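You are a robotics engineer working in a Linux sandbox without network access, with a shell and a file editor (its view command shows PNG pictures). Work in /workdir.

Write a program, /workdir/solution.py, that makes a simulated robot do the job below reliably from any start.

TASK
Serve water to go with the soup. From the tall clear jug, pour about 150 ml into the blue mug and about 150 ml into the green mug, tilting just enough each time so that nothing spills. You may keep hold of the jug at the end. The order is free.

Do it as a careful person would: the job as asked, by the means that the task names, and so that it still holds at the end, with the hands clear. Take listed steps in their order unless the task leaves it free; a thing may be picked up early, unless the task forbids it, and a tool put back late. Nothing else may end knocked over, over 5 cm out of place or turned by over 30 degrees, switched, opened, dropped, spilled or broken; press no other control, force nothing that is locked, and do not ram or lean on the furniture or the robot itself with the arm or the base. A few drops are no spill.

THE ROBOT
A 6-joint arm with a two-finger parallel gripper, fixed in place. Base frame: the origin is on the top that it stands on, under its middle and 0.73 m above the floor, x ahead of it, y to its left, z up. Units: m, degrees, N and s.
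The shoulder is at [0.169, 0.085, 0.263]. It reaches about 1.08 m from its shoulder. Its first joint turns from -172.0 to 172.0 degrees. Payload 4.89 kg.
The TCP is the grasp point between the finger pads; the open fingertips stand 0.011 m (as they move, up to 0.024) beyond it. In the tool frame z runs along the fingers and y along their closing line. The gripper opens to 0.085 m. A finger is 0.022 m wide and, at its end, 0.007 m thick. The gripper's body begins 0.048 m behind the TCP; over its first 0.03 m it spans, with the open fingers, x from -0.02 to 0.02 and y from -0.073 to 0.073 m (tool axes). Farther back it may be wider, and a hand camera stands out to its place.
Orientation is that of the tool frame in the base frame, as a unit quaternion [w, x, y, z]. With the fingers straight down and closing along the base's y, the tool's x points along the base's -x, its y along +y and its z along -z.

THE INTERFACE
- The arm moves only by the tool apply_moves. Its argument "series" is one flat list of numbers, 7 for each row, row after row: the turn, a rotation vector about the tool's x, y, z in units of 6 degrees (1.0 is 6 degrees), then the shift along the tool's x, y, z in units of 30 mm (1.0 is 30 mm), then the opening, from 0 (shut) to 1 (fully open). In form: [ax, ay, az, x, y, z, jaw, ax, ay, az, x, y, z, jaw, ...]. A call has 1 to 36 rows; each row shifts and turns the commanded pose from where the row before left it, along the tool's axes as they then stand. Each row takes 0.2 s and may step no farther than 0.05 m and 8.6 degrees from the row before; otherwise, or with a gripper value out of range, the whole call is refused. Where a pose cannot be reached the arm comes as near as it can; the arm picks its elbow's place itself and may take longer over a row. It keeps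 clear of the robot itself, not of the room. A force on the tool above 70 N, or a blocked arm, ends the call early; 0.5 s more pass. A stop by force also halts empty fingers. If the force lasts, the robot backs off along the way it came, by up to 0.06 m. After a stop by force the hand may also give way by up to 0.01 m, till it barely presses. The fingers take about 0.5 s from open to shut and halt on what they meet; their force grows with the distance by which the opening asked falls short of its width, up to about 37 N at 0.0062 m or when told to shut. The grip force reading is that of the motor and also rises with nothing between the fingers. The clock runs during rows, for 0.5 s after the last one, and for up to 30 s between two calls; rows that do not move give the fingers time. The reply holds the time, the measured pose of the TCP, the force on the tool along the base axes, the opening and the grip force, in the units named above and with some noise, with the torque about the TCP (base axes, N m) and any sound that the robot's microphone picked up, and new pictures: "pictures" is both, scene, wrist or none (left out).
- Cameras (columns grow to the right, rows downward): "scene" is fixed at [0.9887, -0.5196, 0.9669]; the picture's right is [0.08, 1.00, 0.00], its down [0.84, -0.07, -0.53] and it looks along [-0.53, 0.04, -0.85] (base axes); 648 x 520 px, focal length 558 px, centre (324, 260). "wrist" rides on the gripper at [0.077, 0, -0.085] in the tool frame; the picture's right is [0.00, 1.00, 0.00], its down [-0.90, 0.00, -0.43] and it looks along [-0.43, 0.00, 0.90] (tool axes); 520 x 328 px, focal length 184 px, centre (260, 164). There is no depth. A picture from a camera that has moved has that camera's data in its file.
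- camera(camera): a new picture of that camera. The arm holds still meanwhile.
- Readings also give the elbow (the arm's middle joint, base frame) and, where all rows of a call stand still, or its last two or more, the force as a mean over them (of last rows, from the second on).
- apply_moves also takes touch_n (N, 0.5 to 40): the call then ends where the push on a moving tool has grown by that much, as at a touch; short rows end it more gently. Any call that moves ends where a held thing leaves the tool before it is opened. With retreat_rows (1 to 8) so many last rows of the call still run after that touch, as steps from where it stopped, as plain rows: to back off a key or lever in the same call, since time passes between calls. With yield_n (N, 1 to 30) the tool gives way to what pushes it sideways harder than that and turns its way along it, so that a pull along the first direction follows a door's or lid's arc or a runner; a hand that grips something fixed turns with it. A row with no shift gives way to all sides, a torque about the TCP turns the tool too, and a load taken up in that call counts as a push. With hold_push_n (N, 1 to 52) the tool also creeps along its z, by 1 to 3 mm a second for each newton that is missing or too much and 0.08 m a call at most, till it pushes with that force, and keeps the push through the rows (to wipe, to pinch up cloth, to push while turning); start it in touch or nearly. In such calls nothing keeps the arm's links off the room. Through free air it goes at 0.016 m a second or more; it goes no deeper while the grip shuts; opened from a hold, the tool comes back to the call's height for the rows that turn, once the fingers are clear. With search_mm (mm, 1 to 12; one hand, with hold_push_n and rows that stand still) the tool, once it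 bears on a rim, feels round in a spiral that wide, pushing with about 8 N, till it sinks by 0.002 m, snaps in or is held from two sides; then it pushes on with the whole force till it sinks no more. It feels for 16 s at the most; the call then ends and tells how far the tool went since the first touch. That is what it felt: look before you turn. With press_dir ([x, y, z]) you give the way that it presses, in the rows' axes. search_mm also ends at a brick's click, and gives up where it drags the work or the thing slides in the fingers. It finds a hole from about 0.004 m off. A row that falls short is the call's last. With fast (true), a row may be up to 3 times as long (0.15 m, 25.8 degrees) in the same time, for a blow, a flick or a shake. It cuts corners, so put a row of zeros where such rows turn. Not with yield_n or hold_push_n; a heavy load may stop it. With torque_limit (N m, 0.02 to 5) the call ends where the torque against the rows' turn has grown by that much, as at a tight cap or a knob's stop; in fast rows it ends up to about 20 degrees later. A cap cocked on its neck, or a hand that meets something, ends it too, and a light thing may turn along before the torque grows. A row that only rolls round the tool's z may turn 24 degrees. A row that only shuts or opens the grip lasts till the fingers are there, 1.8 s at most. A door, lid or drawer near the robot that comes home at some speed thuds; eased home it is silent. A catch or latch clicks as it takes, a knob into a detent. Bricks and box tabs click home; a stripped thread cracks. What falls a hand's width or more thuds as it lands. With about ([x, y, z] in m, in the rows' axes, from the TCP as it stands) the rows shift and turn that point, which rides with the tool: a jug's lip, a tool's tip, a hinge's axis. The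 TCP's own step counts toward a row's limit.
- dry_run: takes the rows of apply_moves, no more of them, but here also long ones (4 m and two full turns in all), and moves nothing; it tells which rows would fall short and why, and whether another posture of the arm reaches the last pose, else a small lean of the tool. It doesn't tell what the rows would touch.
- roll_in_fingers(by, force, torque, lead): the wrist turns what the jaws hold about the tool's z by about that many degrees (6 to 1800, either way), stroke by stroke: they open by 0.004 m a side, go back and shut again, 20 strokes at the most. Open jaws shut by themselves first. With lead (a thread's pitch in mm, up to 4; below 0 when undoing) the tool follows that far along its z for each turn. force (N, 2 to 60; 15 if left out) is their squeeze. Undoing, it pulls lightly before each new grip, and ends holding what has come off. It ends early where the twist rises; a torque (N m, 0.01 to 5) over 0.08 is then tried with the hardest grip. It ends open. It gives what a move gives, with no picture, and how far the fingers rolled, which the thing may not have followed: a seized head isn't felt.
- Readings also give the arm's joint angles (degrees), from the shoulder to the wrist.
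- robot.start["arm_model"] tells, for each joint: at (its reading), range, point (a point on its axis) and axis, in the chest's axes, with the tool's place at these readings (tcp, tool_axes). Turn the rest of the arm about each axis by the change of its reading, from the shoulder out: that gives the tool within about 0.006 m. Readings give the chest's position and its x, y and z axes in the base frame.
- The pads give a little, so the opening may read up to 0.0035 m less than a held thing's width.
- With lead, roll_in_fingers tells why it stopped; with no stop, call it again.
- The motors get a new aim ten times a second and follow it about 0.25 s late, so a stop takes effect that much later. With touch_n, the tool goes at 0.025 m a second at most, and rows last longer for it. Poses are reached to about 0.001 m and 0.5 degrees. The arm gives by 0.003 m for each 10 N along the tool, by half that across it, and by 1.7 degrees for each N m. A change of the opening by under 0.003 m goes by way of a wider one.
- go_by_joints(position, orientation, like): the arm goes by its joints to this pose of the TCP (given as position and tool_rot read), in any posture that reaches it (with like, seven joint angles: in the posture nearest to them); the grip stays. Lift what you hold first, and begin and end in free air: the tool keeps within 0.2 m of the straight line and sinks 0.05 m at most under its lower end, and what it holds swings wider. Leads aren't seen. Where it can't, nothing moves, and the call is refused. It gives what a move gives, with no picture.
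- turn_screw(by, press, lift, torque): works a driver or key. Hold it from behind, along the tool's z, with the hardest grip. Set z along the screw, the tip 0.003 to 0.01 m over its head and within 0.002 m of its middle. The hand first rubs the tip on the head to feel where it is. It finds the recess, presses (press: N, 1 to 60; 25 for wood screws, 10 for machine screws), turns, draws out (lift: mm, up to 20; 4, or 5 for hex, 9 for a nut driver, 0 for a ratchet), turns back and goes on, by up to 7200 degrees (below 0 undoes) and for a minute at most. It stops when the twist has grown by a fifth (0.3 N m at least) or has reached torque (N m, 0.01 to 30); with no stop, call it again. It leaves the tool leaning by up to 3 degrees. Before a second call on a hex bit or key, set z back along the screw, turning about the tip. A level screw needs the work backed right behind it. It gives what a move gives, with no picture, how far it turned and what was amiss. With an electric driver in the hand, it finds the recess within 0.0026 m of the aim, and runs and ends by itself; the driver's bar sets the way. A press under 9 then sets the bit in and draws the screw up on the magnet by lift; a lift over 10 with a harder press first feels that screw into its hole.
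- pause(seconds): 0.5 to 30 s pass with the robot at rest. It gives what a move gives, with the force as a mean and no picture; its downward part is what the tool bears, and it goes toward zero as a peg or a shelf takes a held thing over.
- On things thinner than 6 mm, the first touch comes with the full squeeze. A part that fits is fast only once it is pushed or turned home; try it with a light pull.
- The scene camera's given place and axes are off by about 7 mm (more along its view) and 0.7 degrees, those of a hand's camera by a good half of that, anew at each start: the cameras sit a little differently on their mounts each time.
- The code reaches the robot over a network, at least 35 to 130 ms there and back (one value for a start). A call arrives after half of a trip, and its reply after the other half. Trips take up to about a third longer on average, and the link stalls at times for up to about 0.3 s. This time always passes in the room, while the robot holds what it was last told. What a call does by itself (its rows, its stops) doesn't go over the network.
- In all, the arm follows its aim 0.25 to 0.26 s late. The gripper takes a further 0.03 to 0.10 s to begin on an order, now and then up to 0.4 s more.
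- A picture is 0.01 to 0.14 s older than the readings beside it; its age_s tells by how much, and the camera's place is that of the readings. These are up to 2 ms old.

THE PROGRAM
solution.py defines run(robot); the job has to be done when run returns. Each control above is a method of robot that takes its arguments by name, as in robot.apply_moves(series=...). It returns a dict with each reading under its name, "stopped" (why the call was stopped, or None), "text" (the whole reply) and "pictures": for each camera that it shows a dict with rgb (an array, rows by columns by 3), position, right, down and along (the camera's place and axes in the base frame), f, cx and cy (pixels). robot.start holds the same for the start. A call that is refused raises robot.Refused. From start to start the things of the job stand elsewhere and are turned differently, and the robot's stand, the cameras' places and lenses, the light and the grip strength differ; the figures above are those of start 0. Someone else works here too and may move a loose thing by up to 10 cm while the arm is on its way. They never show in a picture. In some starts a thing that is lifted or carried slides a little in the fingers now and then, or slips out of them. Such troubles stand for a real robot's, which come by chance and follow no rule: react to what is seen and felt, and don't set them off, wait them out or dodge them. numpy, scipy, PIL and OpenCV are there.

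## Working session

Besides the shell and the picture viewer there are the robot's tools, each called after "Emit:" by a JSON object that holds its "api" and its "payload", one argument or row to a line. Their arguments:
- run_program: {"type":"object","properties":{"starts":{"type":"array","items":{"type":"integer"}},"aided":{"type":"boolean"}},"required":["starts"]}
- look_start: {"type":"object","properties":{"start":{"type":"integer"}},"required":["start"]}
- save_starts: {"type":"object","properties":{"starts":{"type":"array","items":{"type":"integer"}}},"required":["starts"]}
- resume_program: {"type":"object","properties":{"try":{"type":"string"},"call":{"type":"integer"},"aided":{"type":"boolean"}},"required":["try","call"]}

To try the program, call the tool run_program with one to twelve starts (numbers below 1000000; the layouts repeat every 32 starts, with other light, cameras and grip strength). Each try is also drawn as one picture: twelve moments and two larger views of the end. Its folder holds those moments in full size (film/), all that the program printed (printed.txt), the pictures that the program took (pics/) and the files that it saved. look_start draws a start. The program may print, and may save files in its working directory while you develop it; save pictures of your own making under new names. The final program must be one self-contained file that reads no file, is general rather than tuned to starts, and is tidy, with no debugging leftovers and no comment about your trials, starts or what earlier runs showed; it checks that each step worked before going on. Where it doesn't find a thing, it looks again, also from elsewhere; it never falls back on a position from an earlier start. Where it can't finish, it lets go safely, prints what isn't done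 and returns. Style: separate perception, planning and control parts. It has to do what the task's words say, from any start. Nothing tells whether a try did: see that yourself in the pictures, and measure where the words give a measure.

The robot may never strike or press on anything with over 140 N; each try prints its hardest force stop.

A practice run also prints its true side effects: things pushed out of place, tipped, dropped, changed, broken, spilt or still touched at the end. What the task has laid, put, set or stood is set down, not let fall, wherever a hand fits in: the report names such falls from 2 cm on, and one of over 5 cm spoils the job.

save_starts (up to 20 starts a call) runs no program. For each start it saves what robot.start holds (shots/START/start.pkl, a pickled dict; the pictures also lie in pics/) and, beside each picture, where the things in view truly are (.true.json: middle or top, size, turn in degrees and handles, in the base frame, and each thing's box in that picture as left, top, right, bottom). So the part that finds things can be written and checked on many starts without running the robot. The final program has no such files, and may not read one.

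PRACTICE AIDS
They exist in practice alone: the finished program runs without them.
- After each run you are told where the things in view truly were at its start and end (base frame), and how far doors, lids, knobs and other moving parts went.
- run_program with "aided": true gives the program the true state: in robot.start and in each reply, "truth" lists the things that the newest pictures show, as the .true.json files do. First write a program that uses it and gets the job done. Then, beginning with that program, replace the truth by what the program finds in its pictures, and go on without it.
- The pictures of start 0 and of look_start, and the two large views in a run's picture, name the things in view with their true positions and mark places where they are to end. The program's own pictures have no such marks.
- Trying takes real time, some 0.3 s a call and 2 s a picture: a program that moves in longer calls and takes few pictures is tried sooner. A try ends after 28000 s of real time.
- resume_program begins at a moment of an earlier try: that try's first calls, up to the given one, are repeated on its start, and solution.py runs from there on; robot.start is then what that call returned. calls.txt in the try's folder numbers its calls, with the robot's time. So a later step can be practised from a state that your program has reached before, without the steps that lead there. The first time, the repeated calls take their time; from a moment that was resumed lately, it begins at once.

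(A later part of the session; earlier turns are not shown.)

```bash
cd /workdir && cat src/30_planning.py
```

```text
# ======================================================================================================
# Planning
# ======================================================================================================

HOOK_POINT = np.array([0.105, 0.0, 0.140])      # where the strap is clamped, in the jug's frame
SHOVE_TILT = 8.0                                # the jug stands on its front edge alone
LANDING_TILT = 34.0                             # it leaves and meets the table
CARRY_TILT = 44.0                               # it nearly balances in the hand
CARRY_HEIGHT = 0.125                            # of its lowest point
TRAVEL_Z = 0.38                                 # the empty hand is clear of everything


@dataclass(frozen=True, eq=False)
class Grip:
    """A way of holding the jug's handle."""
    pose: np.ndarray        # the tool in the jug's frame
    branch: str
    opening: float          # of the fingers on their way in
    gap: float              # between the fingers on the handle


def hook(side):
    """One finger through the loop from this side, the hand level and its camera up: firm enough to pour with."""
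    return Grip(frame(HOOK_POINT, side * Y, Z) @ shift(-0.003 * Z), LEVEL, 0.45, 0.015)


def dipped_hook(side, dip, camera):
    """The same from above at a slant, with the camera up or down: it reaches far, and over other things."""
    pose = shift((0.1035, 0, 0.130)) @ turn(X, -side * dip) @ frame(0 * Z, side * Y, camera * Z)
    return Grip(pose @ shift(-0.003 * Z), HANGING, 0.42, 0.015)


def pinch(side, lean):
    """The top of the handle between the pads, with the camera to this side and the hand leaning over the jug."""
    pose = shift((0.072 + 0.0003 * max(lean, 0), 0, 0.183)) @ turn(Y, -lean) @ frame(0 * Z, -Z, side * X)
    return Grip(pose @ shift(0.006 * Z), HANGING, 0.6, 0.022)


POURING_GRIPS = [hook(side) for side in (-1, 1)]
TURNING_GRIPS = ([pinch(side, lean) for lean in (0, 12, -15, 22, -30, -45) for side in (-1, 1)]
                 + [dipped_hook(side, dip, camera) for dip, camera in ((40, 1), (42, -1), (30, 1)) for side in (-1, 1)])


def tipped(stand, tilt, skid=0.0):
    """The jug that stood at this pose, tipped onto its front edge.

    With skid 0 that edge stays where it is; with skid 1 it slides back so that the handle rises straight up.
    """
    tilt = np.asarray(tilt, float)
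    rolled = shift(-Jug.FOOT * X) @ turn(Y, -tilt) @ shift(Jug.FOOT * X)
    back = skid * (HOOK_POINT[0] - place(rolled, HOOK_POINT[None])[..., 0, 0])
    return stand @ shift(back[..., None] * X) @ rolled


def raised(stand, share, skid=0.0):
    """The jug on its way up from its front edge (share 0) to where it is carried (share 1)."""
    share = np.asarray(share, float)
    tilt = np.interp(share, (0, 0.6), (LANDING_TILT, CARRY_TILT))
    handle = place(tipped(np.eye(4), LANDING_TILT, skid), HOOK_POINT[None])[0]
    rise = place(tipped(np.eye(4), tilt), HOOK_POINT[None])[..., 0, 2] + share * CARRY_HEIGHT
    return stand @ shift(handle[0] * X + rise[..., None] * Z) @ turn(Y, -tilt) @ shift(-HOOK_POINT)


def shoved(stand, swing, pull):
    """The standing jug after it has been swung round its front edge and drawn toward its handle."""
    return stand @ shift(-Jug.FOOT * X) @ turn(Z, swing) @ shift((Jug.FOOT + np.asarray(pull))[..., None] * X)


def pouring(mug, yaw, tilt):
    """The jug with its lip over the mug; the lip comes down as the jug is tilted."""
    tilt = np.asarray(tilt, float)
    drop = Jug.depth(tilt) + place(turn(Y, -tilt), Jug.LIP[None])[..., 0, 2]
    height = np.maximum(drop + np.interp(tilt, (CARRY_TILT, 64), (CARRY_HEIGHT, 0.068)), Mug.HEIGHT + 0.03)
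    return shift(mug) @ turn(Z, yaw) @ shift(0.008 * X + height[..., None] * Z) @ turn(Y, -tilt) @ shift(-Jug.LIP)


def swept(a, b, swing, pivot):
    """Poses from a to b that swing about the vertical while their point pivot goes straight."""
    start, end = place(a, pivot[None])[0], place(b, pivot[None])[0]
    rest = rotation_between(turn(Z, swing) @ a, b)
    t = np.linspace(0, 1, int(max(np.linalg.norm(end - start) / 0.03, abs(swing) / 6)) + 3)
    poses = shift(start + t[:, None] * (end - start))
    poses[:, :3, :3] = ((turn(Z, t * swing) @ a)[:, :3, :3]
                        @ Rotation.from_rotvec(t[:, None] * rest, degrees=True).as_matrix())
    return poses @ shift(-pivot)


def levelled(jugs, hold, point):
    """The tool's poses for these poses of the jug, which is leaned about this point of it until the hand is level."""
    tools, pivots = jugs @ hold, place(jugs, point[None])[..., 0, :]
    fingers = tools[..., :3, 2]
    about = shift(pivots) @ turn(Z, bearing(fingers))
    return about @ turn(Y, np.degrees(np.arcsin(fingers[..., 2]))) @ np.linalg.inv(about) @ tools


def prying_torque(hold, volume):
    """The torque (N m) on the fingers when the jug has been poured down to this volume."""
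    tilt, weight = Jug.spilling_tilt(volume), Jug.EMPTY_WEIGHT + volume * NEWTONS_PER_ML
    return weight * abs(turn(Y, -tilt)[0, :3] @ (Jug.centre_of_weight(tilt, weight) - hold[:3, 3]))


def survey_poses(arm, direction):
    """Poses from which the hand's camera looks down on a strip of the table that runs out from the robot."""
    out, left = heading(direction), heading(direction + 90)
    stops = ((0.42, 0.10, 0), (0.62, 0.10, 0), (0.82, 0.08, 15), (0.82, -0.08, 15), (0.62, -0.10, 0), (0.42, -0.10, 0))
    return [frame(arm.shoulder * (X + Y) + far * out + aside * left + TRAVEL_Z * Z,
                  np.tan(np.radians(lean)) * out - Z, np.sign(aside) * left) for far, aside, lean in stops]


def close_looks(arm, centre):
    """Two poses from which the hand's camera looks down at the rim of a jug that stands here."""
    direction = bearing(centre - arm.shoulder)
    poses = []
    for side in (-1, 1):
        leaning = [frame(centre + Jug.HEIGHT * Z, np.tan(np.radians(lean)) * heading(direction) - Z,
                         side * heading(direction + 90)) @ shift((-0.045, 0, -0.13)) for lean in range(0, 50, 5)]
        poses += [pose for pose in leaning if arm.joints(pose, HANGING)[2] > 25][:1]
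    return poses


def cylinder_distance(points, x, y, radius, height):
    out, over = np.hypot(points[..., 0] - x, points[..., 1] - y) - radius, points[..., 2] - height
    return np.hypot(np.maximum(out, 0), np.maximum(over, 0)) + np.minimum(np.maximum(out, over), 0)


def distance_between(a, b):
    """The least distance between two sets of spheres."""
    apart = np.linalg.norm(a[..., :, None, :3] - b[..., None, :, :3], axis=-1)
    return (apart - a[..., :, None, 3] - b[..., None, :, 3]).min(axis=(-1, -2))


def cheapest(costs, count=None):
    """The indices of the lowest finite costs, the lowest first."""
    costs = np.asarray(costs, float)
    order = np.argsort(costs)[:count]
    return order[costs[order] < np.inf]


class Room:
    """What stands where, as distances that spheres (x, y, z, radius) keep from it."""

    def __init__(self, world, arm):
        grid = self.grid = world.grid
        self.cylinders = [(*centre[:2], Tumbler.RADIUS + 0.003, Tumbler.HEIGHT) for centre in world.tumblers]
        for colour, centre in world.mugs.items():
            yaw = world.handles.get(colour)
            handle = (centre, Mug.REACH) if yaw is None else (centre + (Mug.REACH - 0.024) * heading(yaw), 0.026)
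            self.cylinders += [(*centre[:2], Mug.RADIUS + 0.002, Mug.HEIGHT), (*handle[0][:2], handle[1], 0.087)]
        self.cylinders.append((*arm.MAST, 2.0))
        levels = np.arange(32) * grid.cell
        solid = ndimage.grey_dilation(world.clutter, size=3)[..., None] > levels + 0.005
        self.field = ndimage.distance_transform_edt(~solid, sampling=grid.cell) if solid.any() else solid + 1.0
        self.plate = arm.PLATE
        self.inland = ndimage.distance_transform_edt(world.table, sampling=grid.cell)

    def distance(self, spheres):
        """The least distance from the things on the table and the robot's stand, for each set of spheres."""
        points, radii = spheres[..., :3], spheres[..., 3]
        cells = np.concatenate([self.grid.index(points), points[None, ..., 2] / self.grid.cell])
        least = ndimage.map_coordinates(self.field, cells, order=1, mode="nearest") - self.grid.cell / 2
        for cylinder in self.cylinders:
            least = np.minimum(least, cylinder_distance(points, *cylinder))
        outside = np.maximum(self.plate[0] - points, points - self.plate[1])
        least = np.minimum(least, np.linalg.norm(np.maximum(outside, 0), axis=-1))
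        return (least - radii).min(axis=-1)

    def from_edge(self, poses):
        """How far the poses' origins lie inside the table's edge."""
        return ndimage.map_coordinates(self.inland, self.grid.index(poses[..., :3, 3]), order=1)


@dataclass(frozen=True, eq=False)
class Lift:
    """The jug is taken up for pouring."""
    grip: Grip
    skid: float


@dataclass(frozen=True, eq=False)
class Shove:
    """The jug is tipped onto its front edge, swung round that edge or drawn back on it, and left standing."""
    grip: Grip
    swing: float
    pull: float


class Planner:
    """Chooses grips, places and headings by a cost that is 0 with room to spare and infinite without room."""
    MARGIN = 0.008
    APPROACH = 0.05
    SKIDS = (0.5, 1.0, 0.0)
    HULL = Jug.hull()

    def __init__(self, arm, world):
        self.arm, self.world, self.room = arm, world, Room(world, arm)
        self.column = chain(arm.shoulder - 0.13 * Z, arm.shoulder, 0.075, 3)
        self._headings = {}

    # ---- costs of paths (..., poses, 4, 4) ----

    def joint_slack(self, q, branch):
        """Degrees that are left to the joints' limits and to the postures in which the arm loses a freedom."""
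        to_limits = np.minimum(q - self.arm.limits[:, 0], self.arm.limits[:, 1] - q).min(axis=-1) - 3.0
        if branch == LEVEL:
            bent_wrist = np.minimum(160.0 - np.abs(q[..., 4]), 28.0 - np.abs(q[..., 1] + q[..., 2] - q[..., 3] - 90.0))
        else:
            bent_wrist = 72.0 - np.abs(q[..., 4] - 90.0)
        return np.nan_to_num(np.min([to_limits, q[..., 2] - 12.0, bent_wrist], axis=0), nan=-1.0)

    def wrist_is_bent(self, tools):
        """Whether the level hand can lean a little here without the wrist's joints swinging far."""
        return np.abs(self.arm.joints(tools, LEVEL)[..., 4]) > 15

    def clearance(self, q, held=None, stand=None):
        """The room that is left round the arm and the held jug, or with the jug standing at stand."""
        upper, fore, wrist, hand = self.arm.spheres(q)
        limbs = np.concatenate([fore, wrist, hand], axis=-2)
        body = np.concatenate([upper, np.broadcast_to(self.column, upper.shape[:-2] + self.column.shape)], axis=-2)
        rooms = [self.room.distance(limbs), (limbs[..., 2] - limbs[..., 3]).min(axis=-1),
                 distance_between(hand, body), distance_between(wrist, self.column),
                 distance_between(hand[..., 3:, :], fore)]
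        if held is not None:
            jug = carry_spheres(held, self.HULL)
            rooms += [self.room.distance(jug), distance_between(jug[..., ::3, :], np.concatenate([body, fore], -2))]
        if stand is not None:
            local = carry_spheres(np.linalg.inv(stand), limbs)
            body = (cylinder_distance(local, 0, 0, 0.055, Jug.HEIGHT) - local[..., 3]).min(axis=-1)
            rooms.append(2.5 * np.minimum(body, distance_between(local, self.HULL[-5:])))  # its place is well known
        return np.min(rooms, axis=0)

    def cost(self, tools, branch, held=None, stand=None):
        q = self.arm.joints(tools, branch)
        slack = self.joint_slack(q, branch).min(axis=-1)
        usable = (slack > 0) & ~(np.abs(np.diff(q, axis=-2)) > 150).any(axis=(-1, -2))
        room = np.zeros(slack.shape)
        if usable.any():
            extras = [None if x is None else np.broadcast_to(x, tools.shape)[usable] for x in (held, stand)]
            room[usable] = self.clearance(q[usable], *extras).min(axis=-1) - self.MARGIN
        tight = np.maximum(1 - room / 0.025, 0) ** 2 + 0.6 * np.maximum(1 - slack / 18, 0) ** 2
        return np.where(room > 0, tight, np.inf)

    def carry_cost(self, jugs, grip):
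        return self.cost(jugs @ grip.pose, grip.branch, held=jugs)

    # ---- reaching the handle, lifting the jug and setting it down ----

    def ready_pose(self, stand, grip):
        """Where the open hand waits before the handle."""
        return stand @ grip.pose @ shift(-self.APPROACH * Z)

    def overhead_pose(self, ready, grip):
        """Where the hand is clear of everything, above the ready pose and well within reach."""
        inward = unit((self.arm.shoulder - ready[..., :3, 3]) * (X + Y))
        wrist = ready[..., :3, 3] - self.arm.hand * ready[..., :3, 2] - self.arm.shoulder
        rise = (TRAVEL_Z - ready[..., 2:3, 3]) * Z
        stretch = np.linalg.norm(wrist + rise, axis=-1, keepdims=True) - (0.77 if grip.branch == LEVEL else 0.87)
        return shift(rise + 1.2 * np.maximum(stretch, 0) * inward) @ ready

    def reach_cost(self, stands, grip):
        """For jugs standing at these poses: the cost of coming down to the handle, or of leaving it."""
        ready = self.ready_pose(stands, grip)
        overhead = self.overhead_pose(ready, grip)
        coming = np.stack([overhead + (ready - overhead) * t for t in (0, 0.5, 0.75)], axis=-3)
        entering = np.stack([overhead, ready, stands @ grip.pose], axis=-3)
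        return np.maximum(self.cost(coming, grip.branch, stand=stands[..., None, :, :]),
                          self.cost(entering, grip.branch))

    def lift_cost(self, stands, grip, skid):
        stands = stands[..., None, :, :]
        jugs = np.concatenate([tipped(stands, np.array([0.25, 0.6]) * LANDING_TILT, skid),
                               raised(stands, np.array([0, 0.25, 0.5, 1]), skid)], axis=-3)
        return self.carry_cost(jugs, grip)

    def transfers(self, a, b):
        """Ways of the level hand from pose a to pose b."""
        q = self.arm.joints(np.array([a, b]), LEVEL)
        swing = np.diff(q[:, 0] + q[:, 4])[0]
        return [] if np.isnan(swing) else [swept(a, b, swing, -back * Z) for back in (0.0, 0.12, self.arm.hand)]

    def transfer(self, a, b, hold):
        """The hand's best way from a to b with the jug held (hold: the tool in its frame), and that way's cost."""
        ways = self.transfers(a, b)
        costs = [0.05 * k + self.cost(way, LEVEL, held=way @ np.linalg.inv(hold)) for k, way in enumerate(ways)]
        for k in cheapest(costs, 1):
            crossing = np.abs(self.arm.joints(ways[k], LEVEL)[:, 4]).min() < 8
            return ways[k], costs[k] + 0.4 * crossing + len(ways[k]) / 60
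        return None, np.inf

    def set_down(self, tool, grip, hold):
        """A place for the jug, which the hand at this pose carries, from which it can be taken again; or None."""
        jug, slipped = tool @ np.linalg.inv(hold), replace(grip, pose=hold)
        spots = shift(self.world.grid.points[::3, ::3].reshape(-1, 3))
        spots = spots[self.room.from_edge(spots) > 0.11]
        spots = spots[self.room.distance(carry_spheres(spots, chain(0.01 * Z, 0.09 * Z, 0.06, 3))) > 0.03]
        stands = (spots[:, None] @ turn(Z, np.arange(0.0, 360.0, 15.0))).reshape(-1, 4, 4)
        effort = (np.linalg.norm((stands[:, :3, 3] - jug[:3, 3])[:, :2], axis=1) / 0.8
                  + np.abs(wrap(bearing(stands[:, :3, 1]) - bearing(jug[:3, 1]))) / 250)
        options = []
        for chunk in np.array_split(np.argsort(effort), len(effort) // 400 + 1):
            if options and effort[chunk[0]] > min(total for total, _ in options):
                break
            costs = 2 * self.lift_cost(stands[chunk], slipped, 0.0)
            for hand in (slipped, grip):
                costs[costs < np.inf] += self.reach_cost(stands[chunk[costs < np.inf]], hand)
            costs += np.where(self.wrist_is_bent(stands[chunk] @ hold), 0, np.inf)
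            for k in cheapest(costs + effort[chunk], 3):
                way_cost = self.transfer(tool, levelled(raised(stands[chunk[k]], 1.0), hold, HOOK_POINT), hold)[1]
                options.append((costs[k] + effort[chunk[k]] + way_cost / 2, stands[chunk[k]]))
        return next((options[k][1] for k in cheapest([total for total, _ in options], 1)), None)

    # ---- pouring ----

    def headings(self, colour, hold):
        """The jug's headings from which this mug can be served, and their costs."""
        key = colour, hold.tobytes()
        if key not in self._headings:
            mug, yaws = self.world.mugs[colour], np.arange(0.0, 360.0, 10.0)
            tools = levelled(pouring(mug, yaws[:, None], np.array([CARRY_TILT, 54, 64, 72, 82, 92])), hold, Jug.LIP)
            costs = self.cost(tools, LEVEL, held=tools @ np.linalg.inv(hold))
            usable = (costs < np.inf) & self.wrist_is_bent(tools[:, 2])
            arm = np.concatenate(self.arm.spheres(self.arm.joints(tools[usable][:, (0, 3)], LEVEL)), axis=-2)
            hidden = distance_between(arm, chain(mug + 0.05 * Z, self.world.lookout, 0.03, 30)) < 0
            self._headings[key] = yaws[usable], 2 * costs[usable] + hidden @ (0.6, 0.3)
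        return self._headings[key]

    def heading_for(self, colour, tool, hold):
        """The heading for pouring into this mug, with the hand now at this pose, and its cost."""
        yaws, costs = self.headings(colour, hold)
        now = bearing((tool @ np.linalg.inv(hold))[:3, 1]) - 90
        best = None, np.inf
        for k in cheapest(costs + np.abs(wrap(yaws - now)) / 200, 10):
            if costs[k] < best[1]:
                over = levelled(pouring(self.world.mugs[colour], yaws[k], CARRY_TILT), hold, Jug.LIP)
                best = min(best, (yaws[k], costs[k] + self.transfer(tool, over, hold)[1]), key=lambda rated: rated[1])
        return best

    def first_mug(self, colours, tool, hold):
        return min(colours, key=lambda colour: self.heading_for(colour, tool, hold)[1])

    def serving_cost(self, grip, colours):
        """What the harder of these mugs costs with this grip."""
        return max(self.headings(colour, grip.pose)[1].min(initial=np.inf) for colour in colours)

    def stand_offs(self, tool, hold):
        """Poses beside this pouring pose from which a camera may see the mug."""
        back = -tool[:3, 2]
        ahead = np.cross(back, Z) * np.sign(np.cross(back, Z) @ tool[:3, 0])
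        steps = ((0.13, 0.06), (0.13, 0.0), (0.08, 0.12), (0.2, 0.0), (0.1, -0.12), (0.0, -0.18), (-0.15, 0.0))
        poses = [shift(a * back + b * ahead) @ tool for a, b in steps]
        return [pose for pose in poses if self.transfer(tool, pose, hold)[0] is not None]

    # ---- what to do with the standing jug ----

    def lifts(self, stands, colours):
        """For each standing pose: the cost of the best lift, and that lift."""
        lifts = [Lift(grip, skid) for grip in POURING_GRIPS for skid in self.SKIDS]
        reach = {grip: self.reach_cost(stands, grip) for grip in POURING_GRIPS}
        costs = np.full((len(lifts), len(stands)), np.inf)
        for k, lift in enumerate(lifts):
            ok = reach[lift.grip] < np.inf
            worst = np.maximum(reach[lift.grip][ok], self.lift_cost(stands[ok], lift.grip, lift.skid))
            costs[k, ok] = 2 * worst + 0.1 * self.SKIDS.index(lift.skid) + 0.6 * self.serving_cost(lift.grip, colours)
        return costs.min(axis=0), [lifts[k] for k in costs.argmin(axis=0)]

    def shoves(self, stand):
        """The shoves that the jug at this pose can be given, each with its best grip: (cost, shove)."""
        legs = [np.linspace((0, 0), end, n) for end, n in (((200, 0), 21), ((-200, 0), 21), ((0, 0.16), 9))]
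        grips = [(grip, self.reach_cost(stand, grip)) for grip in TURNING_GRIPS]
        safe_from_edge = min(0.085, self.room.from_edge(stand[None])[0] - 0.003)
        found = []
        for leg in legs:
            goals = shoved(stand, *leg.T)
            jugs = tipped(goals[:, None], np.array([0, SHOVE_TILT]))
            totals = np.full((len(grips), len(leg)), np.inf)
            for g, (grip, first) in enumerate(grips):
                if first == np.inf:
                    continue
                roll = self.arm.joints(jugs[:, 1] @ grip.pose, grip.branch)[:, 5]
                barred = (np.abs(np.diff(roll, prepend=roll[0])) > 150) | (self.room.from_edge(goals) < safe_from_edge)
                costs = np.maximum.accumulate(np.where(barred, np.inf, np.maximum(first, self.carry_cost(jugs, grip))))
                ok = costs < np.inf
                totals[g, ok] = np.maximum(costs[ok], self.reach_cost(goals[ok], grip)) + 0.015 * g
            efforts = 0.6 + totals.min(axis=0) + np.abs(leg) @ (1 / 400, 3.0)
            found += [(efforts[k], Shove(TURNING_GRIPS[totals[:, k].argmin()], *leg[k])) for k in cheapest(efforts) if k]
        return found

    def next_step(self, colours):
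        """A Lift, or the first of the Shoves that lead to one, or None."""
        (least,), (step,) = self.lifts(self.world.jug[None], colours)
        fringe, tried = [(0.0, self.world.jug, None)], []
        while fringe and len(tried) < (6 if least < np.inf else 60):
            spent, stand, first = fringe.pop(int(np.argmin([node[0] for node in fringe])))
            outline = place(stand, np.array([-Jug.FOOT * X, 0.03 * X]))
            if spent + 0.6 >= least or any(np.abs(outline - other).max() < 0.03 for other in tried):
                continue
            tried.append(outline)
            nodes = [(spent + cost, shoved(stand, shove.swing, shove.pull), first or shove)
                     for cost, shove in self.shoves(stand)]
            rests = self.lifts(np.reshape([node[1] for node in nodes], (-1, 4, 4)), colours)[0]
            for (cost, _, shove), rest in zip(nodes, rests):
                if cost + rest < least:
                    least, step = cost + rest, shove
            fringe += nodes
        return step if least < np.inf else None
```

```bash
cd /workdir && cat src/20_camera.py src/22_things.py src/23_hold.py src/24_world.py
```

```text
# ======================================================================================================
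# Perception
# ======================================================================================================

def slid(image, step):
    motion = np.float32([[1, 0, step[0]], [0, 1, step[1]]])
    return cv2.warpAffine(image, motion, image.shape[1::-1], borderMode=cv2.BORDER_REPLICATE)


class View:
    """A picture and its camera's pose: x to the picture's right, y down, z along the line of sight."""

    def __init__(self, name, picture, mount=np.eye(4)):
        self.name = name
        self.rgb = np.asarray(picture["rgb"], np.float32)
        self.stated = frame(picture["position"], np.array(picture["along"]), np.array(picture["right"]))
        self.pose = self.stated @ mount
        self.focal = picture["f"]
        self.centre = np.array([picture["cx"], picture["cy"]]) - 0.5
        self.value = self.rgb.max(axis=2)
        self.open = self._clear_of_fingers() if name == "wrist" else np.ones(self.value.shape, np.float32)

    @property
    def eye(self):
        return self.pose[:3, 3]

    def _clear_of_fingers(self):
        """1 except on and beside the dark shapes that reach into the picture from below."""
        dark = ndimage.binary_opening(self.value < 0.4 * np.percentile(self.value, 80), iterations=2)
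        dark[:int(self.centre[1])] = False
        parts, _ = ndimage.label(dark)
        fingers = np.isin(parts, parts[-4][parts[-4] > 0])
        return (ndimage.distance_transform_edt(~fingers) > 5).astype(np.float32)

    def hide(self, spheres):
        """Leaves out of account what lies behind these spheres."""
        depths = (spheres[:, :3] - self.eye) @ self.pose[:3, 2]
        for pixel, radius, depth in zip(self.project(spheres[:, :3]), spheres[:, 3], depths):
            if depth > radius:
                cv2.circle(self.open, tuple(map(int, pixel.round())), int(1.1 * self.focal * radius / depth) + 2, 0, -1)

    def project(self, points):
        local = (points - self.eye) @ self.pose[:3, :3]
        depth = np.where(local[..., 2:] > 0.005, local[..., 2:], 1e-6)
        return np.clip(self.centre + self.focal * local[..., :2] / depth, -9999, 9999)

    def sample(self, image, points):
        """The image's values where the points are seen; 0 outside the picture."""
        pixels = self.project(points).astype(np.float32)
        flat = pixels.reshape(-1, 2)
        padded = np.resize(flat, (len(flat) // 1000 + 1, 1000, 2))
        values = cv2.remap(image, padded, None, cv2.INTER_LINEAR)
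        return values.reshape((-1,) + image.shape[2:])[:len(flat)].reshape(pixels.shape[:-1] + image.shape[2:])

    @cached_property
    def pattern(self):
        """Brightness in which the cloth's print stands out."""
        return self.rgb[..., 1].copy()

    @cached_property
    def dark_lines(self):
        """0 to 1: how much a pixel lies on a thin dark line, as a glass rim shows."""
        value = cv2.GaussianBlur(self.value, (0, 0), 0.6)
        around = cv2.morphologyEx(value, cv2.MORPH_CLOSE, cv2.getStructuringElement(cv2.MORPH_ELLIPSE, (7, 7)))
        return np.tanh(3.0 * (around - value) / (around + 25.0)) * self.open

    def _by_direction(self, image, measure):
        """For each of eight directions: how far a measure of the image, drawn out that way, exceeds its local mean."""
        image = np.log(cv2.GaussianBlur(image, (0, 0), 0.6) + 15)
        maps = []
        for angle in np.arange(8) * 22.5:
            drawn = sum(slid(image, k * heading(angle)) for k in range(-3, 4)) / 7
            strength = np.tanh(measure(lambda k: slid(drawn, k * heading(angle + 90)) - drawn))
            maps.append(strength - cv2.blur(strength, (21, 21)))
        return np.array(maps, np.float32) * (1 if self.name == "wrist" else self.open)

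    @cached_property
    def ridges(self):
        """How much a pixel lies on a dark or a bright line, by the line's direction."""
        def depth(rise):
            sides = np.array([[rise(-k), rise(k)] for k in (2, 4)])
            return np.maximum(sides.min(axis=1), -0.6 * sides.max(axis=1)).max(axis=0).clip(0) / 0.12

        return self._by_direction(self.value, depth)

    @cached_property
    def edges(self):
        """How much a pixel lies on an edge, by the edge's direction."""
        return self._by_direction(self.rgb, lambda rise: np.abs(rise(1) - rise(-1)).mean(axis=2) / 0.12)

    @cached_property
    def colours(self):
        """0 to 1 for each mug: how much a pixel has its colour, once the light's tint is taken out."""
        white = np.percentile(self.rgb[::4, ::4], 90, axis=(0, 1))
        r, g, b = np.moveaxis(self.rgb * (white.max() / white), 2, 0)
        purity = {"blue": (b - np.maximum(r, g)) / (b + 10), "green": (g - np.maximum(r, b)) / (g + 10)}
        return {name: np.clip((p - 0.14) / 0.14, 0, 1).astype(np.float32) * self.open for name, p in purity.items()}


class Grid:
    """Square cells on a level plane."""

    def __init__(self, low, high, cell):
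        self.low, self.cell = np.array(low[:2], float), cell
        x, y = np.meshgrid(np.arange(low[0], high[0], cell), np.arange(low[1], high[1], cell), indexing="ij")
        self.points = np.stack([x, y, np.zeros_like(x)], axis=-1)
        self.shape = x.shape

    @classmethod
    def around(cls, centre, reach, cell):
        return cls(centre - reach, centre + reach, cell)

    def index(self, points):
        """Fractional cell indices (2, ...) of points."""
        return np.moveaxis((points[..., :2] - self.low) / self.cell, -1, 0)


def small_motion(v):
    """The poses for shifts v[..., :3] and rotation vectors v[..., 3:] (degrees)."""
    pose = shift(v[..., :3])
    pose[..., :3, :3] = Rotation.from_rotvec(v[..., 3:], degrees=True).as_matrix()
    return pose


def peak_of(scores):
    """The place of an array's largest value, to a fraction of a cell, or None if it lies at the border."""
    i, j = np.unravel_index(np.argmax(scores), scores.shape)
    if not (0 < i < scores.shape[0] - 1 and 0 < j < scores.shape[1] - 1):
        return None
    before, after = scores[[i - 1, i], [j, j - 1]], scores[[i + 1, i], [j, j + 1]]
    return np.array([i, j]) + 0.5 * (before - after) / (before + after - 2 * scores[i, j] - 1e-9)


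def cloth_matches(views, grid, half=16, search=16):
    """Patches of the table's top that two views share: (first view, second view, where each puts it)."""
    plans = [view.sample(view.pattern, grid.points) for view in views]
    usable = [ndimage.minimum_filter(view.sample(view.open, grid.points), 2 * half) > 0.5 for view in views]
    reach = half + search
    spots = itertools.product(*(range(reach, n - reach, 2 * half) for n in grid.shape))
    for (i, j), (a, b) in itertools.product(spots, itertools.combinations(range(len(views)), 2)):
        patch = plans[a][i - half:i + half, j - half:j + half]
        if not (usable[a][i, j] and usable[b][i, j]) or patch.std() < 5:
            continue
        scores = cv2.matchTemplate(plans[b][i - reach:i + reach, j - reach:j + reach], patch, cv2.TM_CCOEFF_NORMED)
        peak = peak_of(scores)
        if peak is not None and scores.max() > 0.75:
            yield a, b, grid.points[i, j], grid.points[i, j] + np.r_[(peak - search) * grid.cell, 0]


def calibrate(views, grid):
    """Each camera's error on its mount, found by making all views agree on the table's top."""
    names = sorted({view.name for view in views})
    matches = list(cloth_matches(views, grid))
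    if len(matches) < 30:
        return {name: np.eye(4) for name in names}
    first, second, here, there = map(np.array, zip(*matches))
    stated = np.array([view.stated for view in views])
    poses = np.array([view.pose for view in views])
    camera = np.array([names.index(view.name) for view in views])
    rays = [np.einsum("nji,nj->ni", poses[k, :3, :3], p - poses[k, :3, 3]) for k, p in ((first, here), (second, there))]
    spread = np.tile([0.006] * 3 + [0.6] * 3, len(names))

    def mounts(v):
        return small_motion((v * spread).reshape(-1, 6))

    def misfit(v):
        trial = stated @ mounts(v)[camera]
        hits = []
        for k, ray in zip((first, second), rays):
            way, eye = np.einsum("nij,nj->ni", trial[k, :3, :3], ray), trial[k, :3, 3]
            hits.append((eye - way * eye[:, 2:] / way[:, 2:])[:, :2])
        return np.r_[(hits[0] - hits[1]).ravel() / 0.001, v]

    rough = least_squares(misfit, np.zeros(len(spread)), loss="soft_l1").x
    return dict(zip(names, mounts(least_squares(misfit, rough, loss="cauchy").x)))


def polish(score, start, steps):
    """The parameters near start at which score is greatest, and that score."""
    start, steps = np.array(start, float), np.array(steps, float)
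    simplex = np.vstack([np.zeros(len(start)), np.eye(len(start))])
    best = minimize(lambda v: -score(start + v * steps), simplex[0], method="Nelder-Mead",
                    options={"initial_simplex": simplex, "xatol": 0.03, "fatol": 1e-3})
    return start + best.x * steps, -best.fun


def summits(scores, grid, apart, count):
    """The grid's points with the highest scores that are no nearer to each other than apart."""
    tops = np.argwhere((scores == ndimage.maximum_filter(scores, int(2 * apart / grid.cell) + 1)) & (scores > 0))
    return [grid.points[tuple(top)] for top in sorted(tops, key=lambda top: -scores[tuple(top)])[:count]]


def darkness(views, points):
    """How clearly the views agree that a thin dark line runs through the points."""
    seen = sum(view.sample(view.open, points) for view in views)
    return sum(view.sample(view.dark_lines, points) for view in views) / np.maximum(seen, 0.4 * len(views) + 0.1)


def round_rims(views, grid, radius, height, count):
    """The likeliest places of upright glasses with such a rim."""
    reach = int(radius / grid.cell) + 8
    off = np.hypot(*np.mgrid[-reach:reach + 1, -reach:reach + 1]) * grid.cell - radius
    on, near = np.exp(-(off / 0.002) ** 2), np.exp(-(off / 0.008) ** 2)
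    scores = cv2.filter2D(darkness(views, grid.points + height * Z), -1, on / on.sum() - near / near.sum())
    return summits(scores, grid, 0.02, count)


def standing(x, y, yaw):
    return shift(np.stack(np.broadcast_arrays(x, y, 0.0), axis=-1)) @ turn(Z, yaw)


def rim_score(views, poses, rims):
    """How much darker the first outline is than the two that run beside it."""
    on, inside, outside = (darkness(views, place(poses, rim)).mean(axis=-1) for rim in rims)
    return on - (inside + outside) / 2


JUG_RIMS = [Jug.rim(120, grown) for grown in (0.0, -0.005, 0.005)]
TUMBLER_RIMS = [ring(Tumbler.RADIUS + grown, Tumbler.HEIGHT, 60) for grown in (0.0, -0.007, 0.007)]


def find_jug(views, grid):
    """The pose of the standing jug, told by its rim and spout, and how clear the match is."""
    found = []
    yaws = np.arange(0.0, 360.0, 10.0)
    for centre in round_rims(views, grid, Jug.RIM_RADIUS, Jug.RIM_Z, 4):
        yaw = yaws[np.argmax(rim_score(views, standing(*centre[:2], yaws), JUG_RIMS))]
        found.append(polish(lambda v: rim_score(views, standing(*v), JUG_RIMS), (*centre[:2], yaw), (0.002, 0.002, 6)))
    if not found:
        return None, 0.0
    best, score = max(found, key=lambda item: item[1])
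    return standing(*best), score


def find_tumblers(views, grid):
    centres = round_rims(views, grid, Tumbler.RADIUS, Tumbler.HEIGHT, 8)
    return [centre for centre in centres if rim_score(views, shift(centre), TUMBLER_RIMS) > 0.17]


def mug_samples():
    """Points (toward the camera, across, up) that show a mug's colour, and points round them that don't."""
    side = heading(np.linspace(-70, 70, 7))
    wall = np.vstack([side * Mug.RADIUS + z * Z for z in np.linspace(0.012, Mug.HEIGHT - 0.007, 5)])
    mouth = np.vstack([side * r + Mug.HEIGHT * Z for r in (Mug.RADIUS - 0.003, 0.02)])
    beside = [(0, s * (Mug.RADIUS + 0.005), z) for s in (-1, 1) for z in (0.01, 0.035, 0.06, 0.085)]
    return wall, mouth, np.vstack([beside, side * (Mug.RADIUS + 0.003)])


MUG_SAMPLES = mug_samples()


def mug_score(views, colour, centres):
    """Near 1 where the views show a mug of this colour, and the share of a full view that this rests on."""
    total = weight = 0.0
    for view in views:
        toward = view.eye - centres
        slant = np.clip(3 * (np.hypot(toward[..., 0], toward[..., 1]) - Mug.RADIUS) / view.eye[2], 0, 1)
        poses = shift(centres) @ turn(Z, bearing(toward))
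        shares, seen = [], []
        for samples in MUG_SAMPLES:
            points = place(poses, samples)
            seen.append(view.sample(view.open, points).mean(axis=-1))
            shares.append(view.sample(view.colours[colour], points).mean(axis=-1) / (seen[-1] + 0.01))
        share = slant * np.min(seen, axis=0)
        total, weight = total + share * (shares[0] - shares[1] - shares[2]), weight + share
    return total / np.maximum(weight, 0.25 * len(views) + 0.15), weight


def find_mug(views, colour, grid):
    """Where the mug of this colour stands, and how clear the match is."""
    likely = sum(view.sample(view.colours[colour], grid.points + Mug.HEIGHT / 2 * Z) for view in views) > 0.3
    likely = ndimage.binary_dilation(likely, iterations=int(0.03 / grid.cell))
    scores = np.zeros(grid.shape)
    if likely.any():
        scores[likely] = mug_score(views, colour, grid.points[likely])[0]
    found = [polish(lambda v: mug_score(views, colour, np.r_[v, 0])[0], centre[:2], (0.005, 0.005))
             for centre in summits(scores, grid, 0.04, 2)]
    if not found:
        return None, 0.0
    best, score = max(found, key=lambda item: item[1])
    return np.r_[best, 0], score


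def find_mug_handle(views, colour, centre):
    """The direction of this mug's handle, or None if the views leave it in doubt."""
    yaws = np.arange(0.0, 360.0, 10.0)
    points = place(standing(*centre[:2], yaws), Mug.LOOP)
    seen = sum(view.sample(view.open, points) for view in views)
    scores = (sum(view.sample(view.colours[colour], points) for view in views) / np.maximum(seen, 2)).mean(axis=-1)
    best = yaws[np.argmax(scores)]
    return best if scores.max() > 0.15 + scores[np.abs(wrap(yaws - best)) > 45].max() else None


def bare_cloth(views, grid):
    """For each view, the cells where it shows the same print as another view, and so the table's top."""
    def size(length):
        return (int(length / grid.cell) | 1,) * 2

    def blurred(image, length):
        return cv2.GaussianBlur(image, (0, 0), length / grid.cell)

    prints = []
    for view in views:
        plan = np.log(blurred(view.sample(view.pattern, grid.points), 0.003) + 10)
        plan = np.clip(plan - blurred(plan, 0.008), -0.06, 0.06)
        plan *= cv2.erode(view.sample(view.open, grid.points), np.ones(size(0.015)))
        prints.append(plan / np.sqrt(cv2.blur(plan * plan, size(0.04)) + 0.008 ** 2))
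    agreed = np.zeros((len(views),) + grid.shape, bool)
    for a, b in itertools.combinations(range(len(views)), 2):
        if np.linalg.norm(views[a].eye - views[b].eye) > 0.12:
            agreed[[a, b]] |= cv2.blur(prints[a] * prints[b], size(0.04)) > 0.62
    disc = cv2.getStructuringElement(cv2.MORPH_ELLIPSE, size(0.022))
    return [cv2.erode(cv2.morphologyEx(cells.astype(np.uint8), cv2.MORPH_CLOSE, disc), disc) for cells in agreed]


def map_table(views, fine, grid, tallest=0.17):
    """The cells known to be table, and for each cell a height that nothing opaque there stands above."""
    bare = bare_cloth(views, fine)

    def lookup(cells, points):
        return ndimage.map_coordinates(cells, fine.index(points), order=0) > 0

    seen = ndimage.binary_opening(lookup(np.sum(bare, axis=0) // 3, grid.points), iterations=1)
    parts, count = ndimage.label(seen)
    top = parts == 1 + np.argmax(np.bincount(parts.ravel(), minlength=count + 2)[1:])
    table = np.zeros(grid.shape, np.uint8)
    if top.any():
        cv2.fillConvexPoly(table, cv2.convexHull(np.argwhere(top)[:, ::-1].astype(np.int32)), 1)
    heights = np.full(grid.shape, tallest)
    for z in np.arange(tallest - 0.01, -0.001, -0.01):
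        for view, cells in zip(views, bare):
            landing = view.eye + (grid.points + z * Z - view.eye) * view.eye[2] / (view.eye[2] - z)
            heights[lookup(cells, landing)] = max(z, 0.0)
    return table > 0, heights


def blurred_maps(maps, blur):
    return np.array([cv2.GaussianBlur(image, (0, 0), blur) for image in maps]) * (1 + blur / 2)


def evidence(view, maps, jugs, curve):
    """For each pose of the jug: along how many pixels the view's maps bear out this curve on it."""
    pixels = view.project(place(jugs, curve))
    steps = np.gradient(pixels, axis=-2)
    ways = np.round(bearing(steps) / 22.5).astype(int) % 8
    column, row = np.moveaxis(pixels.round().astype(int), -1, 0)
    inside = (column >= 0) & (column < maps.shape[2]) & (row >= 0) & (row < maps.shape[1])
    lengths = np.minimum(np.linalg.norm(steps, axis=-1), 6) * inside
    return np.sum(maps[ways, row * inside, column * inside] * lengths, axis=-1)


def held_jug_score(view, blur, likely):
    """A function that tells how well the view bears out poses of the jug that lie near the likely one."""
    ridges = blurred_maps(view.ridges, blur)
    outlines = Jug.outlines(place(np.linalg.inv(likely), view.eye[None])[0]) if view.name == "wrist" else []
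    edges = blurred_maps(view.edges, blur) if outlines else None

    def score(jugs):
        sight = view.eye - place(jugs, Jug.RIM_Z * Z[None])[:, 0]
        width = view.focal * 2 * Jug.RIM_RADIUS * np.abs(np.sum(sight * jugs[:, :3, 2], -1)) / np.sum(sight ** 2, -1)
        share = np.clip(0.6 + width / 12, 0, 1)         # seen edge on, the rim's halves are one line
        return (share * evidence(view, ridges, jugs, JUG_RIMS[0])
                + sum(evidence(view, edges, jugs, curve) for curve in outlines))

    return score


SLIPS = np.array([      # the tool's usual shifts and turns on the strap, in the jug's axes
    (-0.001, 0, 0.005, 0, -7.0, 0),                                     # along it
    (0, 0.008, 0, 0, 0, 0),                                             # across it
    (0, 0, 0, 5.0, 0, 3.4),                                             # about the line to the centre of weight
    (0, 0, 0, -1.7, 0, 2.5), (0.0015, 0, 0, 0, 0, 0), (0, 0, 0.003, 0, 0, 0)])      # play


def find_hold(views, reply, grip, last, weight):
    """The tool's pose in the held jug's frame, from the jug's image, the wrist's torque and the way straps slip."""
    tool, torque = tool_pose(reply), np.array(reply["wrist_torque"])
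    centre = Jug.centre_of_weight(tilt_of(tool @ np.linalg.inv(last)), weight)
    turned = grip.pose[:3, :3] @ rotation_between(grip.pose, last)
    before = np.linalg.solve(SLIPS.T, np.r_[last[:3, 3] - grip.pose[:3, 3], turned])

    def holds(slips):
        return shift(grip.pose[:3, 3]) @ small_motion(slips @ SLIPS) @ shift(-grip.pose[:3, 3]) @ grip.pose

    def unlikelihood(slips, jugs):
        lever = place(jugs, centre[None])[:, 0] - tool[:3, 3]
        misfits = np.c_[(slips - before)[:, :3], slips[:, 2] / 1.5, slips[:, 3:],
                        (np.cross(lever, -weight * Z) - torque)[:, :2] / 0.03]
        return 3 * np.log1p(misfits ** 2 / 6).sum(axis=1)

    random = np.random.default_rng(0)
    slips, best = before * (1, 1, 1, 0, 0, 0) + random.normal(0, 1, (9000, 6)), before[None]
    slips[:4000, 0] = random.uniform(-1, 6, 4000)
    for blur, step in ((4, 0.3), (3, 0.25), (2, 0.2), (1.5, 0.12), (1, 0.07), (0.7, 0.04), (0.7, 0.0)):
        jugs, likely = tool @ np.linalg.inv(holds(slips)), tool @ np.linalg.inv(holds(best)[0])
        scores = sum(held_jug_score(view, blur, likely)(jugs) for view in views) / 10 - unlikelihood(slips, jugs)
        best = slips[np.argsort(-scores)[:int(500 * step) + 1]]
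        slips = np.vstack([best, best[random.integers(len(best), size=2000)] + random.normal(0, step, (2000, 6))])
    return holds(best)[0]


@dataclass
class World:
    """What has been found on the table."""
    grid: Grid
    table: np.ndarray       # the cells that are table
    clutter: np.ndarray     # for each cell the height of things other than those below
    jug: np.ndarray         # its pose while it stands
    mugs: dict              # colour: the middle of its foot
    handles: dict           # colour: the direction of its handle, where that is known
    tumblers: list
    lookout: np.ndarray     # where the fixed camera is


def clutter_of(grid, table, heights, known):
    """The heights without the known things (centre, radius), carried on beyond the part of the table in view."""
    heights = heights.copy()
    for centre, radius in known:
        heights[np.linalg.norm(grid.points - centre, axis=-1) < radius] = 0
    beside_stand = np.all((grid.points > ArmModel.PLATE[0] - 0.04) & (grid.points < ArmModel.PLATE[1] + 0.04), axis=-1)
    heights[beside_stand] = 0
    heights = ndimage.grey_opening(heights, size=3)
    inner = ndimage.binary_erosion(table, iterations=3)
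    parts, _ = ndimage.label((heights > 0) & inner)
    heights[(parts > 0) & (np.bincount(parts.ravel())[parts] * grid.cell ** 2 < 0.05 ** 2)] = 0
    return heights[tuple(ndimage.distance_transform_edt(~inner, return_distances=False, return_indices=True))]


class Eyes:
    """Turns the robot's replies into views, and keeps the world up to date with them."""
    CLEAR_JUG = 0.19        # scores from which a thing counts as found
    CLEAR_AT_A_GLANCE = 0.33
    CLEAR_MUG = 0.25

    def __init__(self, arm):
        self.arm = arm
        self.mounts = {"scene": np.eye(4), "wrist": np.eye(4)}
        self.world = None

    def views(self, *replies):
        views = []
        for reply in replies:
            for name, picture in reply["pictures"].items():
                views.append(View(name, picture, self.mounts[name]))
                if name == "scene":
                    views[-1].hide(np.vstack(self.arm.spheres(joint_readings(reply))))
        return views

    def glance(self, reply):
        """Roughly where the things of the job stand, from the fixed camera alone."""
        views = [view for view in self.views(reply) if view.name == "scene"]
        eye, sight = views[0].eye, views[0].pose[:3, 2]
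        middle = eye - sight * eye[2] / sight[2]
        jug, score = find_jug(views, Grid.around(middle, 0.75, 0.002))
        places = [jug[:3, 3]] if score > self.CLEAR_AT_A_GLANCE else []
        for colour in COLOURS:
            centre, score = find_mug(views, colour, Grid.around(middle, 0.75, 0.01))
            places += [centre] if score > self.CLEAR_MUG else []
        return np.mean(places or [middle], axis=0)

    def map(self, replies, middle):
        """Builds the world from pictures all over the table; returns the names of what isn't found."""
        fine, grid = Grid.around(middle, 0.72, 0.002), Grid.around(middle, 0.72, 0.01)
        self.mounts.update(calibrate(self.views(*replies), fine))
        views = self.views(*replies)
        jug, score = find_jug(views, fine)
        mugs = {colour: find_mug(views, colour, grid) for colour in COLOURS}
        missing = ["the jug"] * int(score < self.CLEAR_JUG)
        missing += [f"the {colour} mug" for colour, (_, score) in mugs.items() if score < self.CLEAR_MUG]
        if missing:
            return missing
        mugs = {colour: centre for colour, (centre, _) in mugs.items()}
        known = [(jug[:3, 3], 0.10), (place(jug, 0.08 * X[None])[0], 0.06)] + [(at, 0.10) for at in mugs.values()]
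        tumblers = [centre for centre in find_tumblers(views, fine)
                    if all(np.linalg.norm(centre - other) > 0.07 for other in [jug[:3, 3], *mugs.values()])]
        table, heights = map_table(views, fine, grid)
        clutter = clutter_of(grid, table, heights, known + [(centre, 0.075) for centre in tumblers])
        handles = {colour: find_mug_handle(views, colour, centre) for colour, centre in mugs.items()}
        lookout = next(view.eye for view in views if view.name == "scene")
        self.world = World(grid, table, clutter, jug, mugs, handles, tumblers, lookout)
        return []

    def place_jug(self, *replies):
        """Finds the standing jug anew near where it is thought to be; False if it isn't there."""
        jug, score = find_jug(self.views(*replies), Grid.around(self.world.jug[:3, 3], 0.22, 0.002))
        if score > self.CLEAR_JUG:
            self.world = replace(self.world, jug=jug)
        return score > self.CLEAR_JUG

    def jug_has_moved(self, reply):
        """Whether these pictures show the standing jug elsewhere than it was."""
        views, known = self.views(reply), self.world.jug
        jug, score = find_jug(views, Grid.around(known[:3, 3], 0.2, 0.002))
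        if score < max(self.CLEAR_AT_A_GLANCE, rim_score(views, known, JUG_RIMS) + 0.15):
            return False
        if np.linalg.norm(jug[:3, 3] - known[:3, 3]) < 0.008:
            return False
        self.world = replace(self.world, jug=jug)
        return True

    def follow_mugs(self, reply):
        """Notes mugs that have been moved; returns the colours of those that are seen and of those that moved."""
        views, seen, moved = self.views(reply), set(), set()
        for colour, known in self.world.mugs.items():
            centre, score = find_mug(views, colour, Grid.around(known, 0.2, 0.01))
            if score < self.CLEAR_MUG:
                continue
            seen.add(colour)
            if np.linalg.norm(centre - known) > 0.012 and score > mug_score(views, colour, known)[0] + 0.2:
                moved.add(colour)
                self.world = replace(self.world, mugs={**self.world.mugs, colour: centre},
                                     handles={**self.world.handles, colour: None})
        return seen, moved

    def hold(self, reply, grip, last, weight):
        """How the carried jug now lies in the fingers; the last hold stands unless it has clearly changed."""
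        hold = find_hold(self.views(reply), reply, grip, last, weight)
        lips = place(np.linalg.inv([last, hold]), Jug.LIP[None])
        return hold if np.linalg.norm(lips[1] - lips[0]) > 0.005 else last
```

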